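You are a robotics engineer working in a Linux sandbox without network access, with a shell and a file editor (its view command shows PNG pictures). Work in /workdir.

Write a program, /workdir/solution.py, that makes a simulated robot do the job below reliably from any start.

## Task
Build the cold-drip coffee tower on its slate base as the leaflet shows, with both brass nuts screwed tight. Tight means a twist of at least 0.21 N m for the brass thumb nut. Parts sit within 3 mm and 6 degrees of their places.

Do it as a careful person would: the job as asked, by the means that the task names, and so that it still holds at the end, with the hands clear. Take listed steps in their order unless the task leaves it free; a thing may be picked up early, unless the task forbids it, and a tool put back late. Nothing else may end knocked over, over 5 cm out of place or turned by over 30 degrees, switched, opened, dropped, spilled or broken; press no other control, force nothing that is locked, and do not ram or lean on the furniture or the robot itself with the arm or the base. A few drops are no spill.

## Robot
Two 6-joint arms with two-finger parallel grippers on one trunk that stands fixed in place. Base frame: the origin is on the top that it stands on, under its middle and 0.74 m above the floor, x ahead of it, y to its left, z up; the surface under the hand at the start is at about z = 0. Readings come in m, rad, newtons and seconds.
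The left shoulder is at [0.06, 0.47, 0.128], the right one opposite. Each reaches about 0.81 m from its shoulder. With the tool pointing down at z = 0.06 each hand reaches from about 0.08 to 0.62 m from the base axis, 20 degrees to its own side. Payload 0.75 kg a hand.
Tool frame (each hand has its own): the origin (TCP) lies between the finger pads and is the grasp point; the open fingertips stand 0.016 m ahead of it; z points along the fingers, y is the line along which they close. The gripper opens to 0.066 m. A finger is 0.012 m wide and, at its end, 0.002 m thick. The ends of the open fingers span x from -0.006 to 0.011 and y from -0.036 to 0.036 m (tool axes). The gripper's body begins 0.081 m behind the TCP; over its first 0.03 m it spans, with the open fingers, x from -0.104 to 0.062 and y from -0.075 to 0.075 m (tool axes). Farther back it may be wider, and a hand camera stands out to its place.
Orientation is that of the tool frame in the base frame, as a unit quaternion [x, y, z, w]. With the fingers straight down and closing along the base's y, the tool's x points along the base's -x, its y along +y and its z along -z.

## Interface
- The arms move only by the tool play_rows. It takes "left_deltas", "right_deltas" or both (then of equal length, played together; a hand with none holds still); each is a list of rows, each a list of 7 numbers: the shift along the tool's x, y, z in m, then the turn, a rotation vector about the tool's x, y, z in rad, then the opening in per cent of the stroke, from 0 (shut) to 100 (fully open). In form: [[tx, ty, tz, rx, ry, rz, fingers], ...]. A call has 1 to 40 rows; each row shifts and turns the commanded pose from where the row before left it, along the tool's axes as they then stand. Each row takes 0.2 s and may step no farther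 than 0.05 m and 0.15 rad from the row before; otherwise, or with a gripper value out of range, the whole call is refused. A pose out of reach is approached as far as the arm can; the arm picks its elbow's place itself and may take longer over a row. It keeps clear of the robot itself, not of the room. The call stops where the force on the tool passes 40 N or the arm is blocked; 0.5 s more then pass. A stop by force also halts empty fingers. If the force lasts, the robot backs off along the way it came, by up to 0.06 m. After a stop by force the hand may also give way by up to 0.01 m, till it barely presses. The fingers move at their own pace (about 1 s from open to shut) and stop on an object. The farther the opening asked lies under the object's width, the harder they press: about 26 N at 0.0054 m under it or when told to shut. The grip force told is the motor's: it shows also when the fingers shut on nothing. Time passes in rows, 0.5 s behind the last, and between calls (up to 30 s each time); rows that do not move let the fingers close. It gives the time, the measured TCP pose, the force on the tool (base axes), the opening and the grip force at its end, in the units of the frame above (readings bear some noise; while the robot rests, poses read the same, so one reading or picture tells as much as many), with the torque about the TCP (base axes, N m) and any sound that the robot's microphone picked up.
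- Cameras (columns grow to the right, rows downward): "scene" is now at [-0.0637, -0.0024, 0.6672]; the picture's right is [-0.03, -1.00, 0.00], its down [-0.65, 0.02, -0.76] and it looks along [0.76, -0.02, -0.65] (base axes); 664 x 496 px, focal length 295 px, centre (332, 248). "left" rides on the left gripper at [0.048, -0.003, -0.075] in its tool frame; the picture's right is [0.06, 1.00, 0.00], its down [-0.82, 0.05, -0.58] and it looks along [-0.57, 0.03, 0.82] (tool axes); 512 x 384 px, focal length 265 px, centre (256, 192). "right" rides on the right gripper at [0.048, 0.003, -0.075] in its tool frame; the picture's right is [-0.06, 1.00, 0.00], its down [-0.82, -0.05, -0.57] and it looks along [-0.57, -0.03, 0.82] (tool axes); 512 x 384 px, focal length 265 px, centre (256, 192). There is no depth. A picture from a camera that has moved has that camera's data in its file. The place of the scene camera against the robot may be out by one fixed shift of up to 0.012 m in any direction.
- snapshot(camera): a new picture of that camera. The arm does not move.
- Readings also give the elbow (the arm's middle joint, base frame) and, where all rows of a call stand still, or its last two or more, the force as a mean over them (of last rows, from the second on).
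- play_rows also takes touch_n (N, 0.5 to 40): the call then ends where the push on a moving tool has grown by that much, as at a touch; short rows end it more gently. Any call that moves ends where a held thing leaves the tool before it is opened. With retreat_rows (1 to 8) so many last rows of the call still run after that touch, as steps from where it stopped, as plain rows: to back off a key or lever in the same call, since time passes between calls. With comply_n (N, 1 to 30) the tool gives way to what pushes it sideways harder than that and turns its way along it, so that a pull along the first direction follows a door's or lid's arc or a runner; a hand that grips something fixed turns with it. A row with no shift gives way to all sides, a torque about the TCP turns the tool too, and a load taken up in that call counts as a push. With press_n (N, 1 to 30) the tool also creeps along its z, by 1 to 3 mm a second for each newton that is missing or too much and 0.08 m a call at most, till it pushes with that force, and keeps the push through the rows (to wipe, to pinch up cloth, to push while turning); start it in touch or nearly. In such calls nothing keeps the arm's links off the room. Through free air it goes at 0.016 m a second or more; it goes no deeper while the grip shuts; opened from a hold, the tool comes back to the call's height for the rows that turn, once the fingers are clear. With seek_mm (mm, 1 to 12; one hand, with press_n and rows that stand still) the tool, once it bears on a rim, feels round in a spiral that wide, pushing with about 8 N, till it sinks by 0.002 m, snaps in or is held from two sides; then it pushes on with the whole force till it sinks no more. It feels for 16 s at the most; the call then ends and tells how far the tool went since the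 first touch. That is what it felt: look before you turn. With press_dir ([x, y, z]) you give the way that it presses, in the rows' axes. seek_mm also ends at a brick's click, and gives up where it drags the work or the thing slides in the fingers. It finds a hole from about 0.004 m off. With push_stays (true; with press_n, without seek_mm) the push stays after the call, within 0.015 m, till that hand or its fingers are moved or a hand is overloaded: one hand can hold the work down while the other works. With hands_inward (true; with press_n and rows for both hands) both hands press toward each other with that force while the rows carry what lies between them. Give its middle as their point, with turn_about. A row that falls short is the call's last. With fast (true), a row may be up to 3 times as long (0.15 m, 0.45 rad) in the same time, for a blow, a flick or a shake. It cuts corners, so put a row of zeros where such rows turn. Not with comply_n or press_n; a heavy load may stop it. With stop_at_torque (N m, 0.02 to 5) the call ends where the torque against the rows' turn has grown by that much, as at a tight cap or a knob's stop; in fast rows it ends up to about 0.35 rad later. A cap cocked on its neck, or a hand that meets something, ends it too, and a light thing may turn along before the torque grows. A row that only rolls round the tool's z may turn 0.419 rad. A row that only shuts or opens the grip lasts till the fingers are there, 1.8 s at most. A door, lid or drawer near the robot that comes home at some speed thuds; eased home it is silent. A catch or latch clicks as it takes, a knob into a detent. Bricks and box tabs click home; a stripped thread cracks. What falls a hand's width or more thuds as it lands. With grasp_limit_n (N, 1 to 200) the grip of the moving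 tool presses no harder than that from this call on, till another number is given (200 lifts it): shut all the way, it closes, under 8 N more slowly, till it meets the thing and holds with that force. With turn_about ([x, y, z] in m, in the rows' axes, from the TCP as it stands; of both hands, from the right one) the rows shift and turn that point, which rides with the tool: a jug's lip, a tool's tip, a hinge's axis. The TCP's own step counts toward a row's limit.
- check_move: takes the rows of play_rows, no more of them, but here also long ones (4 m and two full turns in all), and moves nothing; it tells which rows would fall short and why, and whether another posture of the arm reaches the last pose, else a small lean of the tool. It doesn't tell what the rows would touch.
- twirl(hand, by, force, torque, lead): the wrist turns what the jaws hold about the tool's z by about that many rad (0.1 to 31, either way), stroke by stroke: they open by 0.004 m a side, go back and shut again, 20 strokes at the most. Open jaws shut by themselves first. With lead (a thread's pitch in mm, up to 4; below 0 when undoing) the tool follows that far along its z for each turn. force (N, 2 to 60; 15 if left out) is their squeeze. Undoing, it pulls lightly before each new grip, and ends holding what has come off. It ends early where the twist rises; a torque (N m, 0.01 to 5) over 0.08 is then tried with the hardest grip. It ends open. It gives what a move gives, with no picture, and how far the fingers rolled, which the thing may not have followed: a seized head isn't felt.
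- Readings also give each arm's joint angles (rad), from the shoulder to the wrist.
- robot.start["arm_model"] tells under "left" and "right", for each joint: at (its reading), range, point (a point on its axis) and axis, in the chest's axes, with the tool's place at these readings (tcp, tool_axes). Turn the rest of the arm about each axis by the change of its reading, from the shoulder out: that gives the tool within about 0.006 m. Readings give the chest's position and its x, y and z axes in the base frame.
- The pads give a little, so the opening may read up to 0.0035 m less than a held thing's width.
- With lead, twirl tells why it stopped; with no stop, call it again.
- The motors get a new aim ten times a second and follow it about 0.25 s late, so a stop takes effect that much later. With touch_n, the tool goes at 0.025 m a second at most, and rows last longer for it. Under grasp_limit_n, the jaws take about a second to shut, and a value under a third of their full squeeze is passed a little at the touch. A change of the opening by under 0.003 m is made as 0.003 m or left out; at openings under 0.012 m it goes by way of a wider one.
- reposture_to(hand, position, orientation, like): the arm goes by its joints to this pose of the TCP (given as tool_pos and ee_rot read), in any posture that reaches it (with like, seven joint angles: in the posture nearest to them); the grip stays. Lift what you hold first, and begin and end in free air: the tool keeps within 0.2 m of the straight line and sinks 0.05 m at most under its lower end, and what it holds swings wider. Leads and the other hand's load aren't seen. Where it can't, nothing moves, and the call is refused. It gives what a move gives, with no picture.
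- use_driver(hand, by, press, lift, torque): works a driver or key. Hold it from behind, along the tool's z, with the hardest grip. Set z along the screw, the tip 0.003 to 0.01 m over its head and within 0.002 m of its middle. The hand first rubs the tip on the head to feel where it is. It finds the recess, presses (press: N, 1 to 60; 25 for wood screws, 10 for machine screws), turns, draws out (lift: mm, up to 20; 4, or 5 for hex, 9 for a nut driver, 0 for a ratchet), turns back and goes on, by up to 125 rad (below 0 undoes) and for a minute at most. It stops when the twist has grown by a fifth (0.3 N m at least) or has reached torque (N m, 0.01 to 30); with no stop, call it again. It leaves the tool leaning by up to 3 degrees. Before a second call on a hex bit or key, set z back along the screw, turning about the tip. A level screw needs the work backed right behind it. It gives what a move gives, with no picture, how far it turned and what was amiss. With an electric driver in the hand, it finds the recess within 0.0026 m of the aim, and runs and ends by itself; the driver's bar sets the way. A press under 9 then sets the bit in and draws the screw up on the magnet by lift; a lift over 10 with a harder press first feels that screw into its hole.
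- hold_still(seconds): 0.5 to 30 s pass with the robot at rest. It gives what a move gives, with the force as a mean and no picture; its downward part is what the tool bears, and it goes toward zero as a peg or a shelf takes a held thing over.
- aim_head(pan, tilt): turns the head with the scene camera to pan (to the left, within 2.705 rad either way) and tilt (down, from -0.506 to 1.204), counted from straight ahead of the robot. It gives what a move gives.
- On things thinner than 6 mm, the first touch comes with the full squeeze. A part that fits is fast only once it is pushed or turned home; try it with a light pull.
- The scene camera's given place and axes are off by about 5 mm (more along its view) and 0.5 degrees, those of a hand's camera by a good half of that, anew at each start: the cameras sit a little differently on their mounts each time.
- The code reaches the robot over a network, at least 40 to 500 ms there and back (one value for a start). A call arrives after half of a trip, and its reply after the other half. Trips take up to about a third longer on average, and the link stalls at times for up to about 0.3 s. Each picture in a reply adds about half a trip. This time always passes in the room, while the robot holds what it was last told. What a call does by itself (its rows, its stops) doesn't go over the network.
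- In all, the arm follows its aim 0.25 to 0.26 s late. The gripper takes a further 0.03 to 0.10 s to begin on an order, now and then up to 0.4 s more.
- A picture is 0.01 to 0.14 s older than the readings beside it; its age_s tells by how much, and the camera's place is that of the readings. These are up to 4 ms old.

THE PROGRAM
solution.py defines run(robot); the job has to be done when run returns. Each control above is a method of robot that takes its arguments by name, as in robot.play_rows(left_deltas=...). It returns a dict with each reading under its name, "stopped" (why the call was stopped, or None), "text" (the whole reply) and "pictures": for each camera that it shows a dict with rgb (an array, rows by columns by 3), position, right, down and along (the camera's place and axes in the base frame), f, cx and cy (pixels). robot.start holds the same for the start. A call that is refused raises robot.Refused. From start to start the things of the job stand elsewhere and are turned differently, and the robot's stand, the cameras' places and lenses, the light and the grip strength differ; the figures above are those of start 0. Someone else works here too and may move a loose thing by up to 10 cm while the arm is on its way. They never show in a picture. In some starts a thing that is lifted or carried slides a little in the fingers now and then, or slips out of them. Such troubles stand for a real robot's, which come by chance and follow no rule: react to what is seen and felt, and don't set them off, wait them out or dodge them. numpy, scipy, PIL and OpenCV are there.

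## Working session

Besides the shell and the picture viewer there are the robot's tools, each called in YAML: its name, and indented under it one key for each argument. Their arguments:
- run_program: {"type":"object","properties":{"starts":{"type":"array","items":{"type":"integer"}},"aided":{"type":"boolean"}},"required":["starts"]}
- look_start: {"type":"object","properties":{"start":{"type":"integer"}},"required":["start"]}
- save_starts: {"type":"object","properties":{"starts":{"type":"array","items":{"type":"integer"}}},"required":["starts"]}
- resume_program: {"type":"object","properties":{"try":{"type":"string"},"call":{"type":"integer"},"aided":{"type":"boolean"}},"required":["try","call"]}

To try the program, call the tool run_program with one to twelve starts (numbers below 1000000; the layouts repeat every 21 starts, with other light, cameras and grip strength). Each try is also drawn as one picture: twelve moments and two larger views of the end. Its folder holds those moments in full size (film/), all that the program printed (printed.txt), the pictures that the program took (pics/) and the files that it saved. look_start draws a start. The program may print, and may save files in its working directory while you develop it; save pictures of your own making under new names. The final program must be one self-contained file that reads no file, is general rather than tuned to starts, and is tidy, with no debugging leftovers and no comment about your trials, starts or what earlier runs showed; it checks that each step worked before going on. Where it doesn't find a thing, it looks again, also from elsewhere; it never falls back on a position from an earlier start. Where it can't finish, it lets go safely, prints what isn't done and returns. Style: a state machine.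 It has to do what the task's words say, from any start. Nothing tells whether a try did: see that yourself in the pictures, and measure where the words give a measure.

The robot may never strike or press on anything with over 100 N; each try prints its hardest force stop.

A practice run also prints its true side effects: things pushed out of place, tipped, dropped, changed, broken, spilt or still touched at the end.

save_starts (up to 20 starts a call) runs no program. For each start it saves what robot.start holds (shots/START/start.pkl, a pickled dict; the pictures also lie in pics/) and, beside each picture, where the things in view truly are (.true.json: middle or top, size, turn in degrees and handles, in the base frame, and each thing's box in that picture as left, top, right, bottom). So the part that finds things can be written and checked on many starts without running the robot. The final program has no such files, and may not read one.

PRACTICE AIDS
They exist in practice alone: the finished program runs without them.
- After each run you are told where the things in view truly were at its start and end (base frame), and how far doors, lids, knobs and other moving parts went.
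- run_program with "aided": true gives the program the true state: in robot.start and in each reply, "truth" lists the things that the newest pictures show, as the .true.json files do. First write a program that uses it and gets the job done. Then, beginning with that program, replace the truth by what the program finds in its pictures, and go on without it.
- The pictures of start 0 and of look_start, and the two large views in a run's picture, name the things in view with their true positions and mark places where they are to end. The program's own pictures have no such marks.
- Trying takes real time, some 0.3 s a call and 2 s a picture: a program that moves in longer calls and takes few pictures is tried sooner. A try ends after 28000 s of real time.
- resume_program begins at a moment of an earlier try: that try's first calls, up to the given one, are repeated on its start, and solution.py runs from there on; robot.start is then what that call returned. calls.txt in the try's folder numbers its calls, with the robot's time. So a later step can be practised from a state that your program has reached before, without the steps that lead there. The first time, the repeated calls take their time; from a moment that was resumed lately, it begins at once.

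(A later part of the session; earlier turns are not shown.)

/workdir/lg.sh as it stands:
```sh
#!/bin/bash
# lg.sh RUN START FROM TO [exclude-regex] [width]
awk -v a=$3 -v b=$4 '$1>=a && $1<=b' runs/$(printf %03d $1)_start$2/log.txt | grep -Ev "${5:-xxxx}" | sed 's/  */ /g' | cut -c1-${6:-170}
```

```bash
cd /workdir && grep -E "(found|examined|near).* nut|MOVED.*nut" runs/057_start53/log.txt | sed 's/  */ /g' | cut -c1-130;  ./lg.sh 57 53 497 663 "len [0-9]*$|base tilt|nudge|grip [2-7]|found|examined|near|RECOVER|PLAN" 150
```

```text
 27 found 0.43 nut tilt 12.0 err [ 0.7 -0.5 -0.8] ttilt 0 11
 27 found 0.42 nut tilt 27.8 err [ 3.8 1.5 -1.9] ttilt 90 11
 40 examined 0.41 nut tilt 4.3 err [ 0.4 -0.1 1.3] ttilt 0
 44 examined 0.43 nut tilt 14.7 err [ 3.7 1.3 -1.8] ttilt 90
 503 near 0.39 nut tilt 32.0 err [ 2.6 -3.2 -1.4] ttilt 90
 504 found 0.37 nut tilt 89.6 err [-0.7 -0.1 2. ] ttilt 90 4
 508 examined 0.43 nut tilt 84.4 err [ 3.8 -3.1 -0.3] ttilt 90
 567 TRUTH MOVED brass thumb nut ([0.498, 0.035, 0.239], 178) -> [1.159, -0.21, -0.726] 90
 585 near 0.15 nut tilt 14.0 err [ 101.4 -427.2 193.7] ttilt 0
 595 found 0.29 nut tilt 107.5 err [ 42.5 -368.9 4.9] ttilt 0 7
 602 found 0.47 nut tilt 7.8 err [ 0.5 -1.5 0.3] ttilt 0 4
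 606 examined 0.02 nut tilt 12.6 err [27.2 3.1 -6. ] ttilt 0
 606 found 0.47 nut tilt 6.8 err [ 0.6 -1.2 0.5] ttilt 0 4
 610 examined 0.39 nut tilt 12.5 err [ 0.5 -2.8 2.5] ttilt 0
 618 found 0.18 nut tilt 90.9 err [ 70.5 -356.8 -4.5] ttilt 0 4
 618 found 0.38 nut tilt 2.2 err [39.4 10. 35.1] ttilt 0 4
 624 examined 0.46 nut tilt 12.2 err [47.6 14.5 28.8] ttilt 0
 652 TRUTH MOVED brass thumb nut ([0.396, 0.464, 0.017], 0) -> [0.392, 0.462, 0.017] 0
 497 ===== SEARCH nut pic 113 t 1413 cpu 271
 508 ===== TAKE nut pic 119 t 1449 cpu 286
 508 WAY nut tilt 84.4 err [ 3.8 -3.1 -0.3] ttilt 90 left 4.1 2.7 b -38 l 27 r0 q3 1.58 q4 -0.46 q5 0.67 Seat
 510 audit 120 nut 0.57
 510 fit 120 sup 0.76 len 223 | 0.76 nut tilt 88.5 err [ 4.1 -3.8 0.1] ttilt 90
 512 fit 121 sup 0.64 len 262 | 0.64 nut tilt 89.4 err [ 3.8 -3.6 0.5] ttilt 90
 515 grip 0.0 -> 26.6 force 33.7
 517 fit 122 sup 0.72 len 270 | 0.72 nut tilt 93.1 err [ 3.9 -3. 1.5] ttilt 88 grasp [ 0.8 0.2 -0.7 0. -3.5 0. ]
 517 fit 122 sup 0.65 len 381 | 0.65 nut tilt 58.9 err [ 1.1 -1.2 2. ] ttilt 88 grasp [-0.5 -0.1 0. -0.1 -1.3 -0. ]
 517 fit 122 sup 0.66 len 380 | 0.66 nut tilt 59.8 err [ 1.2 -1.3 2. ] ttilt 88 grasp [-0.1 0. 0. 0. -0.8 0. ]
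 517 ===== PUT nut pic 122 t 1471 cpu 287
 517 PUTTING 0.8 b -21 l 60 r1 q3 1.43 q4 0.99 q5 0.59
 519 fit 123 sup 0.72 len 250 | 0.72 nut tilt 2.5 err [-1.2 0.4 -4.5] ttilt 176 grasp [-1.1 -0.1 0.6 -0.1 -1.3 -0.1]
 519 fit 123 sup 0.57 len 244 | 0.57 nut tilt 14.6 err [ 3.9 -1.6 -9.8] ttilt 176 grasp [ 0.4 -0.1 -0.9 0. 1.3 -0.2]
 519 fit 123 sup 0.56 len 242 | 0.56 nut tilt 14.8 err [ 3.6 -1.5 -9.5] ttilt 176 grasp [ 0.2 -0. -0.4 -0. -0.2 -0.1]
 519 audit 123
 521 fit 124 sup 0.75 len 251 | 0.75 nut tilt 0.9 err [-0.6 0.3 -4. ] ttilt 178 grasp [-1. -0.1 0.2 0. -1.5 0. ]
 521 fit 124 sup 0.74 len 255 | 0.74 nut tilt 0.9 err [-0.6 0.3 -4.1] ttilt 178 grasp [ 0.1 -0.1 -0.3 0.1 3.7 0.1]
 521 fit 124 sup 0.75 len 251 | 0.75 nut tilt 0.9 err [-0.6 0.3 -4.1] ttilt 178 grasp [-0. 0. 0. 0.1 0.1 0. ]
 523 LOWER miss [-0.6 -0.2 0.8 -0.2 -0.2 -0.1] z 229.8 F [-1. -0.1 1.5] lead [ 2.2 9.1 5.2 -10. -2.2 10.3]
 524 LOWER miss [-0.6 -0.4 0.3 -0.4 -0.1 0. ] z 225.3 F [ 0.3 -1. 2.8] lead [ 0.6 10.1 4.9 -8.9 -1.7 4.6]
 525 LOWER miss [-1.5 0.9 -4.8 -0.2 0. 0.2] z 225.4 F [ 0.3 -1.6 6.5] lead [ -2.9 10.4 16.5 2.3 0. -11.2]
 526 fit 125 sup 0.76 len 251 | 0.76 nut tilt 0.4 err [-1. -0.3 -4.5] ttilt 178 grasp [-1. -0.1 0.1 0.1 -1.7 0.1]
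 526 fit 125 sup 0.76 len 251 | 0.76 nut tilt 0.4 err [-1. -0.3 -4.5] ttilt 178 grasp [-0. 0. -0.1 0.1 -0.2 0.1]
 526 fit 125 sup 0.77 len 257 | 0.77 nut tilt 0.5 err [-1. -0.3 -4.5] ttilt 178 grasp [-0. -0. 0. 0.1 -0. 0.1]
 530 fit 126 sup 0.71 len 223 | 0.71 nut tilt 1.9 err [-0.2 -0.1 -5.6] ttilt 180
 530 ===== SCREW nut pic 126 t 1502 cpu 289
 533 audit 127 nut 0.47
 533 fit 127 sup 0.53 len 237 | 0.53 nut tilt 1.2 err [ 0.4 -0.7 -5.8] ttilt 180
 535 fit 128 sup 0.50 len 297 | 0.50 nut tilt 2.2 err [ 0.1 -0.4 -5.5] ttilt 180
 543 fit 129 sup 0.51 len 359 | 0.51 nut tilt 0.0 err [-1.7 -0.2 -5. ] ttilt 180
 545 grip 0.0 -> 27.0 force 33.4
 546 stroke 15 True Tz -0.10 w 26.6 F [ 4.2 -3.1 5.4] z 249.7
 550 grip 0.0 -> 27.0 force 32.5
 551 stroke 16 True Tz -0.08 w 27.0 F [ 0.8 -0.4 3.1] z 247.2
 555 grip 0.0 -> 26.6 force 32.9
 556 stroke 16 True Tz 0.11 w 26.6 F [-9.6 6.1 0.5] z 248.1
 562 grip 0.0 -> 27.4 force 33.2
 563 stroke 16 True Tz 0.12 w 27.4 F [-6. 2.9 0.8] z 246.5
 565 ! play_rows ['heard: thud, thud']
 566 ! play_rows ['heard: thud']
 567 TRUTH MOVED brass thumb nut ([0.498, 0.035, 0.239], 178) -> [1.159, -0.21, -0.726] 90
 567 fit 130 sup 0.34 len 362 | 0.34 nut tilt 0.0 err [ 100.8 -428.6 215.9] ttilt 0
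 569 grip 0.0 -> 0.0 force 23.7
 569 PRINT SCREW: the jaws missed the nut
 570 grip 0.0 -> 0.0 force 23.0
 572 ===== SCREW nut pic 130 t 1610 cpu 290
 574 LOSE nut tilt 0.0 err [ 100.5 -428.5 215.9] ttilt 0
 574 audit 131 nut 0.17
 574 PRINT SCREW: the nut is not where it was
 576 ===== SEARCH nut pic 131 t 1615 cpu 290
 624 ===== TAKE nut pic 152 t 1876 cpu 410
 624 WAY nut tilt 12.2 err [47.6 14.5 28.8] ttilt 0 left 4.0 3.0 b -93 l 49 r1 q3 1.80 q4 -0.71 q5 1.38 Seat
 626 audit 153 globe 0.56 nut 0.48 nut 0.26
 626 fit 153 sup 0.31 len 111 | 0.31 nut tilt 13.3 err [46.9 18.3 28.8] ttilt 0
 628 fit 154 sup 0.47 len 171 | 0.47 nut tilt 14.8 err [46.5 18.7 30.3] ttilt 0
 631 grip 0.0 -> 35.2 force 33.5
 631 PRINT TAKE: the jaws missed the nut
 635 ===== TAKE nut pic 154 t 1909 cpu 417
 635 WAY nut tilt 14.8 err [46.5 18.7 30.3] ttilt 0 left 4.4 3.4 b 124 l 27 r1 q3 1.69 q4 0.38 q5 1.36 Seat
 637 audit 155 nut 0.49 nut 0.42
 637 fit 155 sup 0.51 len 176 | 0.51 nut tilt 15.5 err [45.8 16. 30.4] ttilt 0
 639 fit 156 sup 0.48 len 221 | 0.48 nut tilt 14.9 err [45.9 15.9 31.5] ttilt 0
 647 grip 0.0 -> 34.8 force 32.6
 647 PRINT TAKE: the jaws missed the nut
 650 ===== TAKE nut pic 156 t 1951 cpu 425
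 650 WAY nut tilt 14.9 err [45.9 15.9 31.5] ttilt 0 left 3.8 2.7 b-121 l 50 r1 q3 1.50 q4 -0.49 q5 1.69 Seat
 652 TRUTH MOVED brass dripper ([0.445, 0.483, 0.031], 0) -> [0.44, 0.482, 0.031] 0
 652 TRUTH MOVED blue water globe ([0.326, 0.475, 0.042], 0) -> [0.322, 0.472, 0.042] 0
 652 TRUTH MOVED brass thumb nut ([0.396, 0.464, 0.017], 0) -> [0.392, 0.462, 0.017] 0
 652 TRUTH MOVED cherry globe stopper ([0.529, 0.498, 0.022], 0) -> [0.524, 0.498, 0.022] 0
 652 audit 157 stopper 0.65 nut 0.53 nut 0.25
 652 fit 157 sup 0.52 len 151 | 0.52 nut tilt 16.6 err [45.4 20. 31. ] ttilt 0
 654 fit 158 sup 0.44 len 206 | 0.44 nut tilt 16.6 err [44.9 19.6 30.7] ttilt 0
 659 grip 0.0 -> 35.9 force 32.9
 659 PRINT TAKE: the jaws missed the nut
 662 ===== FINISH nut pic 158 t 1984 cpu 426
 663 PRINT Not done: the nut is not in place; the nut is not in place; the dripper is not in place; the globe is not in place; the stopper is not in p
```

```bash
cd /workdir; ls; wc -l src/*
```

```text
__pycache__
acc.py
aid.py
am.py
b1.pkl
b1.py
b1c.pkl
b2.pkl
b2.py
build.py
bundle.py
camerr.pkl
camerr.py
col.pkl
col.py
ctl.py
d.py
dev.py
drag1.py
drag2.py
drift.py
dry.py
e.py
e1_.py
e8a.py
e8b.py
e8c.py
ed.py
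f1.py
f2.py
f3.py
f3.sh
f4.py
f5.py
fg.py
fin.py
fingercal.py
fl.py
full.py
g1.py
g2.py
g3.py
g4.py
g5.py
g6.py
h1.py
harness.py
j1.py
j2.py
jolt.py
kin.py
lefts.py
legs.py
lg.sh
main1.py
mock.py
mounts.pkl
nut1.py
nut2.py
nut3.py
nut4.py
nuts.py
nuty.py
nutz.py
ov.py
p1.py
p2.py
pics
pics.py
plot.py
prof.py
puts.py
rec.py
replay.py
rp.py
runs
s1.py
shapes.py
sheet.py
shots
simc.py
slips.py
sol.py
solution.py
src
start0
sv.py
t.py
t1.py
t2.py
t2_.py
t3.py
t4.py
t5.py
t6.py
t7.py
t8.py
tab.py
tilts.py
tm.py
top.py
u1.py
u2.py
u3.py
u4.py
u5.py
u6.py
u7.py
u8.py
u9.py
v
vis.py
vt.py
w1.py
worlds
zoom.py
   110 src/10_frames.py
    59 src/15_kinematics.py
   184 src/20_solids.py
    70 src/25_things.py
   125 src/27_kinds.py
   161 src/30_fitting.py
   201 src/35_scene.py
   209 src/38_finding.py
   192 src/40_arm.py
   297 src/45_planning.py
    97 src/47_siting.py
   285 src/50_bench.py
   311 src/60_skills.py
   214 src/70_machine.py
  2515 total
```

```bash
cd /workdir; cat src/50_bench* src/38_finding*
```

```text
# ---------------------------------------------------------------- the bench: what stands where, and looking

def polar(side, bearing, radius, height, lean, roll):
    """A tool pose given from a shoulder, angles in degrees."""
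    point = SHOULDERS[side] * (1, 1, 0) + compass(bearing * DEG) * radius + UP * height
    return frame(point, tool_axes(bearing * DEG, lean * DEG, roll * DEG))


PARKED = {"left": (40, 0.3, 0.32, 0, 0), "right": (-40, 0.3, 0.32, 0, 0)}
SURVEY = {"left": [(-25, 0.5, 0.29, 40, 160), (-40, 0.56, 0.29, 55, 160), (-10, 0.26, 0.29, 55, 160),
                   (10, 0.34, 0.29, 10, 90), (10, 0.26, 0.29, 10, 90), (-10, 0.26, 0.29, -10, 0)],
          "right": [(25, 0.46, 0.29, 40, -160), (0, 0.42, 0.29, 10, -90), (-10, 0.26, 0.29, 10, -90),
                    (30, 0.34, 0.31, 0, 0)]}
GAZES = [(0.12, 0.85), (-0.1, 0.75), (0.25, 0.95)]
REGIONS = [(0.5, 0.25), (0.55, 0), (0.5, -0.3), (0.4, 0.45), (0.25, 0.3), (0.35, 0), (0.25, -0.35)]


class Bench:
    """The robot and the things: those whose places are known, those built into the tower and those lost from sight."""

    def __init__(self, robot):
        self.robot, self.scene = robot, Scene()
        self.arms = [Arm(robot, side, self.scene) for side in SHOULDERS]
        self.things, self.built, self.lost, self.doubted = [], [], [], []
        self.losses, self.gazes = Counter(), deque(GAZES)
        self.head = self.base = None

    def add(self, thing, doubt):
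        self.things.append(self.scene.add(thing, doubt))

    def lose(self, thing):
        self.scene.put(thing, None, thing.pose, spread(0, 0))
        self.things.remove(thing)
        self.lost.append(thing)
        self.losses[thing.kind] += 1

    def besides(self, *some):
        return [thing for thing in self.things if thing not in some]

    def loose(self, kind):
        return [thing for thing in self.besides(*self.built) if thing.kind is kind]

    def missing(self):
        return list((Counter(step.kind for step in STEPS) - Counter(thing.kind for thing in self.things)).elements())

    def landmarks(self):
        return [thing for thing in self.besides(*self.doubted, *(arm.load for arm in self.arms))
                if thing in self.built or not thing.kind.round and thing.kind.name != "leaflet"]

    def other(self, arm):
        return self.arms[arm is self.arms[0]]

    def room(self, arm):
        load = arm.load and (arm.load.solid, inverse(arm.pose) @ arm.load.pose)
        return Room(arm, self.besides(arm.load) + self.other(arm).limbs(), max(arm.width, arm.opening), load)

    def move(self, arm, pose):
        goal = arm.solve(pose)
        route = goal is not None and self.room(arm).route(goal)
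        if not route:
            raise Setback(f"there is no free way for the {arm.side} arm")
        arm.follow(route)

    def park(self, arm):
        pose = polar(arm.side, *PARKED[arm.side])
        if norm(step_between(arm.pose, pose)[:3]) > 50 * MM:
            self.move(arm, pose)

    def travel(self, arm, pose):
        """Parks the other arm and brings this one to a pose, its jaws open unless it has a load."""
        self.park(self.other(arm))
        arm.opening = 0 if arm.load else FULL_OPEN
        self.move(arm, pose)

    def limbs_in(self, view):
        return [limb for arm in self.arms for limb in arm.limbs() if limb is not view.camera.parent]

    def fit(self, view, bodies, **options):
        others = [body for body in self.things + self.limbs_in(view) if body not in bodies]
        return {body: trace for (_, body), trace in self.scene.fit([view], bodies, others, **options).items()}

    def fit_widely(self, view, bodies, guesses, **options):
        """Fits from several guesses, keeps the best fit and returns its support."""
        before, outcomes = self.scene.memory(), []
        for guess in range(guesses):
            self.scene.recall(before)
            traces = self.fit(view, bodies, guess=guess, reaches=(12, 7, 4, 2), **options).values()
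            outcomes.append((support(traces), self.scene.memory()))
        share, memory = best(outcomes)[0]
        self.scene.recall(memory)
        return share

    def steady(self):
        """Lets each built part lie anywhere within its play again, whatever earlier pictures made of it."""
        for part, step in zip(self.built, STEPS):
            if part not in self.doubted:
                self.scene.put(part, self.base, self.base.pose @ step.home, step.play)

    def register(self, arm, view, unsure=None):
        """Ties the hand's place to the landmarks, but for one that may have moved. If they misfit, all is doubted."""
        marks = [thing for thing in self.landmarks() if thing is not unsure]
        self.steady()
        self.fit(view, list(arm.fingers.values()))
        before = self.scene.memory()
        traces = self.fit(view, marks).values()
        if any(trace.length > 150 and trace.support < 0.45 for trace in traces):
            plain = self.scene.memory()
            self.scene.recall(before)
            arm.unsettle(3)
            for mark in set(marks) - set(self.built):
                self.scene.loosen(mark, mark.kind.doubt(3))
            if self.fit_widely(view, marks, 5, slide=16) < support(traces) + 0.06:
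                self.scene.recall(plain)

    def frozen(self, view):
        """A copy of the view with its camera and the arms fixed where they stand now."""
        limbs, view = self.limbs_in(view), copy(view)
        view.camera = Body(None, view.camera.pose)
        view.screens = [(limb.solid, inverse(view.camera.pose) @ limb.pose) for limb in limbs]
        return view

    def audit(self, view, spot):
        """Gives up for lost what should show plainly near a spot and does not."""
        view = self.frozen(view)
        for thing in self.besides(*self.built, *(arm.load for arm in self.arms)):
            if not (thing.kind.sink or thing is self.base) or norm(thing.centre - spot) > thing.solid.radius + 0.11:
                continue
            search = Search([view], self.besides(thing))
            skin = carry(thing.pose, thing.solid.skin(6 * MM))
            upper = skin[skin[:, 2] > thing.centre[2]]
            plain = len(search.sights(view, upper)[0]) > 0.6 * len(upper)
            if plain and search.judged(thing)[0] < 0.25 / (1 + self.losses[thing.kind] / 2):
                self.lose(thing)
        if self.lost:
            raise Setback(f"the {self.lost[0].kind.name} is not where it was")

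    def overview(self):
        if not self.head:
            pan, tilt = self.gazes[0]
            self.robot.aim_head(pan=pan, tilt=tilt)
        picture = self.robot.snapshot(camera="scene")["pictures"]["scene"]
        self.head = self.head or self.scene.add(Body(None, camera_pose(picture)), spread(12, 0.6))
        return View(picture, self.head)

    def locate(self, kind, view, known):
        """One of the big things in the head's view. If it does not show, the head is turned for the next look."""
        share, thing = Search([view], known).sweep(kind)
        if share < Search.FAINT:
            self.head = None
            self.gazes.rotate(-1)
            raise Setback(f"the {kind.name} is not in sight")
        return thing

    def survey(self):
        """Finds the big things from the head, calibrates the arms on them and returns the views."""
        self.things = [self.locate(KINDS["leaflet"], self.overview(), [])]
        for arm in self.arms:
            self.park(arm)
            self.scene.loosen(arm.shoulder, spread((12, 12, 0), 0))
        self.things, view = [], self.overview()
        for name in GROUNDS:
            self.add(self.locate(KINDS[name], view, self.things), spread((6, 6, 0), (0, 0, 1.5)) * (name != "base"))
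        leaflet, base = self.things[:2]
        self.scene.fit([view], self.things)
        views = [self.calibrate(arm, count, leaflet) for arm in self.arms for count in range(len(SURVEY[arm.side]))]
        view.camera, self.base = Body(None, self.head.pose), base
        return [view, *views]

    def find_mount(self, arm, views):
        """Finds where a hand's camera sits from how its open fingers show."""
        fingers, shifts = list(arm.fingers.values()), lattice(*[np.arange(-14, 15) * MM] * 3)
        met = sum(trace.met_at(shifts) for trace in self.scene.traces(views, fingers).values())
        before, outcomes = self.scene.memory(), []
        for _ in range(20):
            shift = shifts[met.argmax()]
            met[np.linalg.norm(shifts - shift, axis=1) < 3 * MM] = 0
            self.scene.recall(before)
            arm.camera.local = arm.camera.local @ frame(-shift)
            outcomes.append((support(self.scene.fit(views, fingers).values()), self.scene.memory()))
        self.scene.recall(best(outcomes)[0][1])

    def calibrate(self, arm, count, leaflet):
        self.travel(arm, polar(arm.side, *SURVEY[arm.side][count]))
        view = arm.view()
        if count:
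            arm.unsettle(2 / count ** 2)
            self.register(arm, view)
        else:
            self.find_mount(arm, [view, View(self.robot.start["pictures"][arm.side], arm.camera)])
            self.fit_widely(view, self.landmarks(), 9, slide=45, rolls=range(-12, 13, 2))
        self.fit(view, [leaflet])
        return self.frozen(view)

    def vantage(self, rooms, point, distance, dullness):
        """The visit in one of these rooms that sees a point best. Dullness rates the side that it is seen from."""
        around = [thing for thing in self.things if not thing.covers(point)]
        around += [limb for arm in self.arms if arm.load for limb in arm.limbs()]

        def drawback(visit):
            eye = carry(visit.pose, visit.arm.camera.local[:3, 3])
            hidden = not len(unhidden(point[None] - eye, [(body.solid, shifted(body.pose, -eye)) for body in around]))
            return dullness(unit(eye - point)) + 5 * hidden + stride(visit.arm.angles, visit.path[0])

        return cheapest([visit for room in rooms for visit in viewpoints(room, point, distance)], extra=drawback)

    def look_at(self, point, distance, count):
        """Views of a point from that many sides, or the head's view if no hand gets near."""
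        rooms = [Room(arm, self.things + self.lost, FULL_OPEN) for arm in self.arms if not arm.load]
        views = []

        def dullness(side):
            alike = sum(np.exp(-(angle_between(side, view.camera.pose[:3, 3] - point) / 0.7) ** 2) for view in views)
            return 4 * (angle_between(side, UP) - 40 * DEG) ** 2 + 4 * alike

        for _ in range(count):
            visit = self.vantage(rooms, point, distance, dullness)
            if visit:
                self.travel(visit.arm, visit.pose)
                view = visit.arm.view()
                self.register(visit.arm, view)
                views.append(self.frozen(view))
        return views or [self.frozen(self.overview())]

    def observe(self, part, rider):
        """Finds how a built part lies now, with the help of one that sits true on it."""
        self.doubted = []
        self.steady()
        self.doubted = [part, rider]
        views = self.look_at(part.centre, 0.24, 3)
        self.scene.put(part, self.base, part.pose, part.kind.doubt(4))
        self.scene.put(rider, part, rider.pose, rider.kind.doubt(0.7))
        self.scene.fit(views, self.doubted, self.besides(part, rider), reaches=(12, 7, 4, 2))

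    def post_lookout(self, arm, point):
        """Brings the other arm to where its camera sees this one's load from the side, and returns it, or None."""
        lookout, across = self.other(arm), arm.pose[:3, 1]
        room = self.room(lookout)
        room.margins += 20 * MM
        visit = self.vantage([room], point, 0.24, lambda side: 8 * (1 - abs(side @ across)) + 6 * (side[2] - 0.35) ** 2)
        route = visit and self.room(lookout).route(visit.path[0])
        if not route:
            return None
        lookout.follow(route)
        return lookout

    def spot(self, views, thorough):
        """Adds the missing parts that show in these views, the doubtful and the toppled ones after a closer look."""
        for merit, thing in best(Search(views, self.things).parts(self.missing(), thorough), len(STEPS)):
            toppled = thing.kind.round and thing.pose[2, 2] < 0.95
            if Search.FAINT < merit and (merit < Search.SURE or toppled):
                close = Search(self.look_at(thing.centre, 0.24, 2), self.things)
                merit, thing = close.examine(thing.kind, thing.centre, thing.yaw, thorough)
            if merit > Search.LIKELY:
                self.add(thing, thing.kind.doubt(2))

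    def recover_base(self):
        for arm in self.arms:
            self.park(arm)
        found = self.locate(self.base.kind, self.frozen(self.overview()), self.besides(*self.built))
        yaw = self.base.yaw + wrap(found.yaw - self.base.yaw, np.pi)
        self.scene.put(self.base, None, frame(found.pose[:3, 3], rot_z(yaw)), self.base.kind.doubt(4))
        self.lost.remove(self.base)
        self.things.append(self.base)
        self.look_at(self.base.centre, 0.35, 2)

    def recover_part(self, part):
        """Looks for a lost part where it was, and on the table round there."""
        views = self.look_at(part.centre, 0.27, 3)
        self.lost.remove(part)
        merit, found = Search(views, self.things).near(part)
        if merit > Search.LIKELY:
            self.add(found, part.kind.doubt(1.5))
        elif part.centre[2] > 0.08:
            views += self.look_at(part.centre * (1, 1, 0.1), 0.35, 3)
        self.spot(views + [self.frozen(self.overview())], False)

    def hunt(self, kind):
        """Looks over the table, region by region, till no part of a kind is missing."""
        for x, y in REGIONS:
            if kind in self.missing():
                views = self.look_at(np.array([x, y, 0.02]), 0.35, 3) + [self.frozen(self.overview())]
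                self.spot(views, False)
                self.spot(views, True)


# ---------------------------------------------------------------- finding things

def lattice(*ranges):
    return np.stack(np.meshgrid(*ranges, indexing="ij"), -1).reshape(-1, len(ranges))


def directions(count):
    """Turns that point z evenly all round, the first straight up and the last straight down."""
    return [rot_z(2.4 * k) @ rot_y(np.arccos(up)) for k, up in enumerate(np.linspace(1, -1, count))]


class Thing(Body):
    def __init__(self, kind, pose=None):
        super().__init__(None, pose, kind.solid)
        self.kind = kind

    @property
    def yaw(self):
        """The heading of its long side as it lies at rest."""
        return heading(self.pose[:3, :3] @ self.kind.rest[0])

    def covers(self, point):
        return self.solid.hull.distance(carry(inverse(self.pose), [point]))[0] < 2 * MM

    def overlaps(self, other):
        return self.covers(other.centre) or other.covers(self.centre)


def best(pairs, count=1):
    return sorted(pairs, key=lambda pair: -pair[0])[:count]


def support(traces):
    return sum(trace.support * trace.length for trace in traces) / (sum(trace.length for trace in traces) + 20)


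class Search:
    """Finds things in views whose cameras are known: colour proposes spots and edges settle the pose."""
    CELL = 5 * MM
    XS, YS = np.arange(0.1, 0.8, CELL), np.arange(-0.66, 0.66, CELL)
    SURE, LIKELY, FAINT = 0.52, 0.4, 0.3

    def __init__(self, views, known):
        self.views, self.known = views, list(known)
        self.backs = {view: inverse(view.camera.pose) for view in views}
        self.layers = {}

    def screens(self, view):
        return view.screens + [(body.solid, self.backs[view] @ body.pose) for body in self.known]

    def sights(self, view, points):
        """The indices of the points that show in a view, and these points in its camera's frame."""
        points = carry(self.backs[view], points)
        seen = np.flatnonzero(view.contains(points))
        seen = seen[unhidden(points[seen], self.screens(view))]
        return seen, points[seen]

    def layer(self, height, colours):
        """A map of how well the views agree on these colours at that height."""
        grid = lattice(self.XS, self.YS, [height])
        if height not in self.layers:
            self.layers[height] = {view: self.sights(view, grid) for view in self.views}
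        votes, counts = np.zeros((2, len(grid)), np.float32)
        for view, (seen, points) in self.layers[height].items():
            votes[seen] += np.sqrt(view.tint_at(points, colours))
            counts[seen] += 1
        return np.square(votes / (counts + 0.6)).reshape(len(self.XS), -1)

    def footprint(self, kind, yaw):
        """A filter that is positive on a level cut through the part and negative in a band round it."""
        solid, half = kind.solid, int(kind.solid.radius / self.CELL) + 4
        span = np.arange(-half, half + 1) * self.CELL
        cut = lattice(span, span, [0]) @ rot_z(yaw) @ kind.rest + solid.centre
        outside = (solid.hull if kind.round else solid).distance(cut).reshape(len(span), -1)
        inner = np.clip(0.5 - outside / self.CELL, 0, 1).astype(np.float32)
        band = cv2.dilate(inner, np.ones((5, 5))) - inner
        return inner / inner.sum() - band / band.sum()

    def spots(self, kind):
        """The places (centre, yaw) on the table where the kind's colour stands out in its shape, the clearest first."""
        heights = np.arange(12, 73, 12) * MM
        yaws = [0.0] if kind.round else np.arange(0, np.pi, 3 * DEG)
        filters = [self.footprint(kind, yaw) for yaw in yaws]
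        scores, levels, turns = np.zeros((3, len(self.XS), len(self.YS)))
        for height in heights:
            layer = self.layer(height, kind.colours)
            for k, shape in enumerate(filters):
                score = cv2.filter2D(layer, -1, shape, borderType=cv2.BORDER_REPLICATE)
                better = score > scores
                scores[better], levels[better], turns[better] = score[better], height, k
        scores *= np.minimum(cv2.GaussianBlur(self.layer(heights[0], "table birch"), (0, 0), 8) / 0.3, 1)
        while scores.max() > 0.04:
            x, y = np.unravel_index(scores.argmax(), scores.shape)
            yield np.array([self.XS[x], self.YS[y], levels[x, y]]), yaws[int(turns[x, y])]
            taken = np.zeros(scores.shape, np.uint8)
            taken[x, y] = 1
            scores *= taken + cv2.dilate(taken, (filters[int(turns[x, y])] != 0).astype(np.uint8)) == 0

    def footing(self, thing):
        """Near 1 if the thing stands on something, and less if it floats, sinks in or is upside down."""
        points = carry(thing.pose, thing.solid.skin(6 * MM))
        gaps = [other.solid.distance(carry(inverse(other.pose), points)).min() for other in self.known
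                if norm(other.centre - thing.centre) < other.solid.radius + thing.solid.radius]
        return 0.55 + 0.05 * thing.pose[2, 2] + 0.4 * np.exp(-(min([points[:, 2].min(), *gaps]) / (7 * MM)) ** 2)

    def fill(self, thing):
        """How much of what shows of the thing has its colour."""
        tints, skin = [], thing.solid.skin(6 * MM)
        for view in self.views:
            front = skin[~thing.solid.hides(skin, inverse(self.backs[view] @ thing.pose)[:3, 3])]
            tints += list(view.tint_at(self.sights(view, carry(thing.pose, front))[1], thing.kind.colours))
        return sum(tints) / (len(tints) + 5)

    def best_offset(self, views, kind, pose, offsets):
        """The share of edges that is met at the best of these offsets from a pose, and the thing there."""
        met, length = np.zeros(len(offsets)), 30.0
        for view, screens in views.items():
            trace = Trace(view, kind.solid, self.backs[view] @ pose, screens)
            met += trace.met_at(offsets @ self.backs[view][:3, :3].T)
            length += trace.length
        return met.max() / length, Thing(kind, shifted(pose, offsets[met.argmax()]))

    def refined(self, thing):
        kind, scene = thing.kind, Scene()
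        doubt = spread(3, 10 if kind.round else 3) if kind.sink else spread((4, 4, 0), (0, 0, 2))
        middle = scene.add(Body(None, thing.pose @ frame(kind.solid.centre)), doubt)
        body = Body(middle, frame(-kind.solid.centre), kind.solid)
        return support(scene.fit(self.views, [body], self.known, reaches=(5, 3, 2)).values()), Thing(kind, body.pose)

    def judged(self, thing):
        """The merit of a part, from its edges, footing and colour, and the part moved to where it fits best."""
        share, thing = self.refined(thing)
        return share * self.footing(thing) * self.fill(thing) ** 0.3, thing

    def tries(self, kind, poses, offsets):
        """The best offset for each pose, in the nearest few views."""
        views, centre = {}, carry(poses[0], kind.solid.centre) + offsets.mean(0)
        rim = centre + np.array(directions(30))[:, :, 2] * kind.solid.radius * 0.8
        for view in sorted(self.views, key=lambda view: norm(carry(self.backs[view], centre))):
            points = carry(self.backs[view], rim)
            points = points[view.contains(points)]
            screens = [screen for screen in self.screens(view) if len(unhidden(points, [screen])) < len(points)]
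            if len(unhidden(points, screens)) > 6 and len(views) < 4:
                views[view] = screens
        return [self.best_offset(views, kind, pose, offsets) for pose in poses]

    def settle(self, kind, poses, offsets):
        """The merit and the part for what the views bear out best. The first and last poses are always tried out."""
        tries = self.tries(kind, poses, offsets)
        likely = best([(share * self.footing(thing), thing) for share, thing in best(tries[1:-1], 30)], 5)
        return best([self.judged(thing) for _, thing in [tries[0], tries[-1], *likely]])[0]

    def examine(self, kind, centre, yaw, thorough):
        """The merit and the part near a centre. A thorough search also tries it on top of other things."""
        if kind.round:
            attitudes, along, across = directions(100), 18, 18
        else:
            attitudes, along, across = [rot_z(yaw + k * DEG + flip) @ kind.rest
                                        for k in range(-10, 11) for flip in (0, np.pi)], 60, 15
        poses, found = [kind.solid.standing(centre, axes) for axes in attitudes], []
        for lifts in (range(0, 9 if kind.round else 17, 4), range(12, 45, 4))[:1 + thorough]:
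            offsets = lattice(range(-along, along + 1, 3), range(-across, across + 1, 3), lifts) @ rot_z(yaw).T
            found.append(self.settle(kind, poses, offsets * MM))
            if found[-1][0] > self.SURE:
                break
        return best(found)[0]

    def near(self, part):
        """The merit and the part if it has only tipped, sunk or risen from where it was."""
        kind, tilts = part.kind, np.arange(-3, 4) * (15 if part.kind.round else 4)
        pivots = [(part.centre, tilts)] + [(part.pose[:3, 3], range(-40, 41, 5))] * (kind.name == "post")
        poses = [frame(pivot, turn(tilt * DEG)) @ frame(-pivot) @ part.pose
                 for pivot, tilts in pivots for tilt in lattice(tilts, tilts, [0])]
        across, rise = np.arange(-12, 13, 3) * MM, kind.sink + 12 * MM
        return self.settle(kind, [part.pose, *poses], lattice(across, across, np.arange(-rise, rise, 3 * MM)))

    def parts(self, kinds, thorough):
        """The best pairs of merit and thing for these kinds, no two in one place."""
        found, sure, chosen = [], [], []
        known = [thing for thing in self.known if thing.kind.round]
        for kind in sorted(set(kinds), key=lambda kind: -kind.solid.radius):
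            spots = (spot for spot in self.spots(kind) if not any(thing.covers(spot[0]) for thing in sure + known))
            for centre, yaw in islice(spots, 12 if thorough else 5):
                found.append(self.examine(kind, centre, yaw, thorough))
                sure += [thing for merit, thing in found[-1:] if merit > self.SURE]
                if sum(thing.kind is kind for thing in sure) == kinds.count(kind):
                    break
        lacking = list(kinds)
        for merit, thing in sorted(found, key=lambda pair: -pair[0] * min(pair[1].solid.radius, 28 * MM) ** 0.4):
            if thing.kind in lacking and not any(thing.overlaps(other) for _, other in chosen):
                lacking.remove(thing.kind)
                chosen.append((merit, thing))
        return chosen

    def sweep(self, kind):
        """The support and the thing for one of the big things that lie flat, by its edges alone."""
        xs, ys, yaws = GROUNDS[kind.name]
        offsets = lattice(np.arange(*xs, self.CELL), np.arange(*ys, self.CELL), [kind.solid.centre[2]])
        middle = offsets.mean(0)
        poses = [kind.solid.standing(middle, rot_z(yaw * DEG)) for yaw in np.arange(*yaws, 0.4 / kind.solid.radius)]
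        return best([self.refined(thing) for _, thing in best(self.tries(kind, poses, offsets - middle), 4)])[0]


# Where the big things are looked for: ranges of x, y and yaw in degrees.
GROUNDS = {"leaflet": ((0.1, 0.3), (-0.22, 0.22), (55, 125)), "base": ((0.33, 0.69), (-0.26, 0.26), (0, 180)),
           "frame board": ((0.33, 0.67), (-0.58, -0.1), (50, 130)),
           "glassware board": ((0.33, 0.67), (0.1, 0.58), (50, 130))}
```

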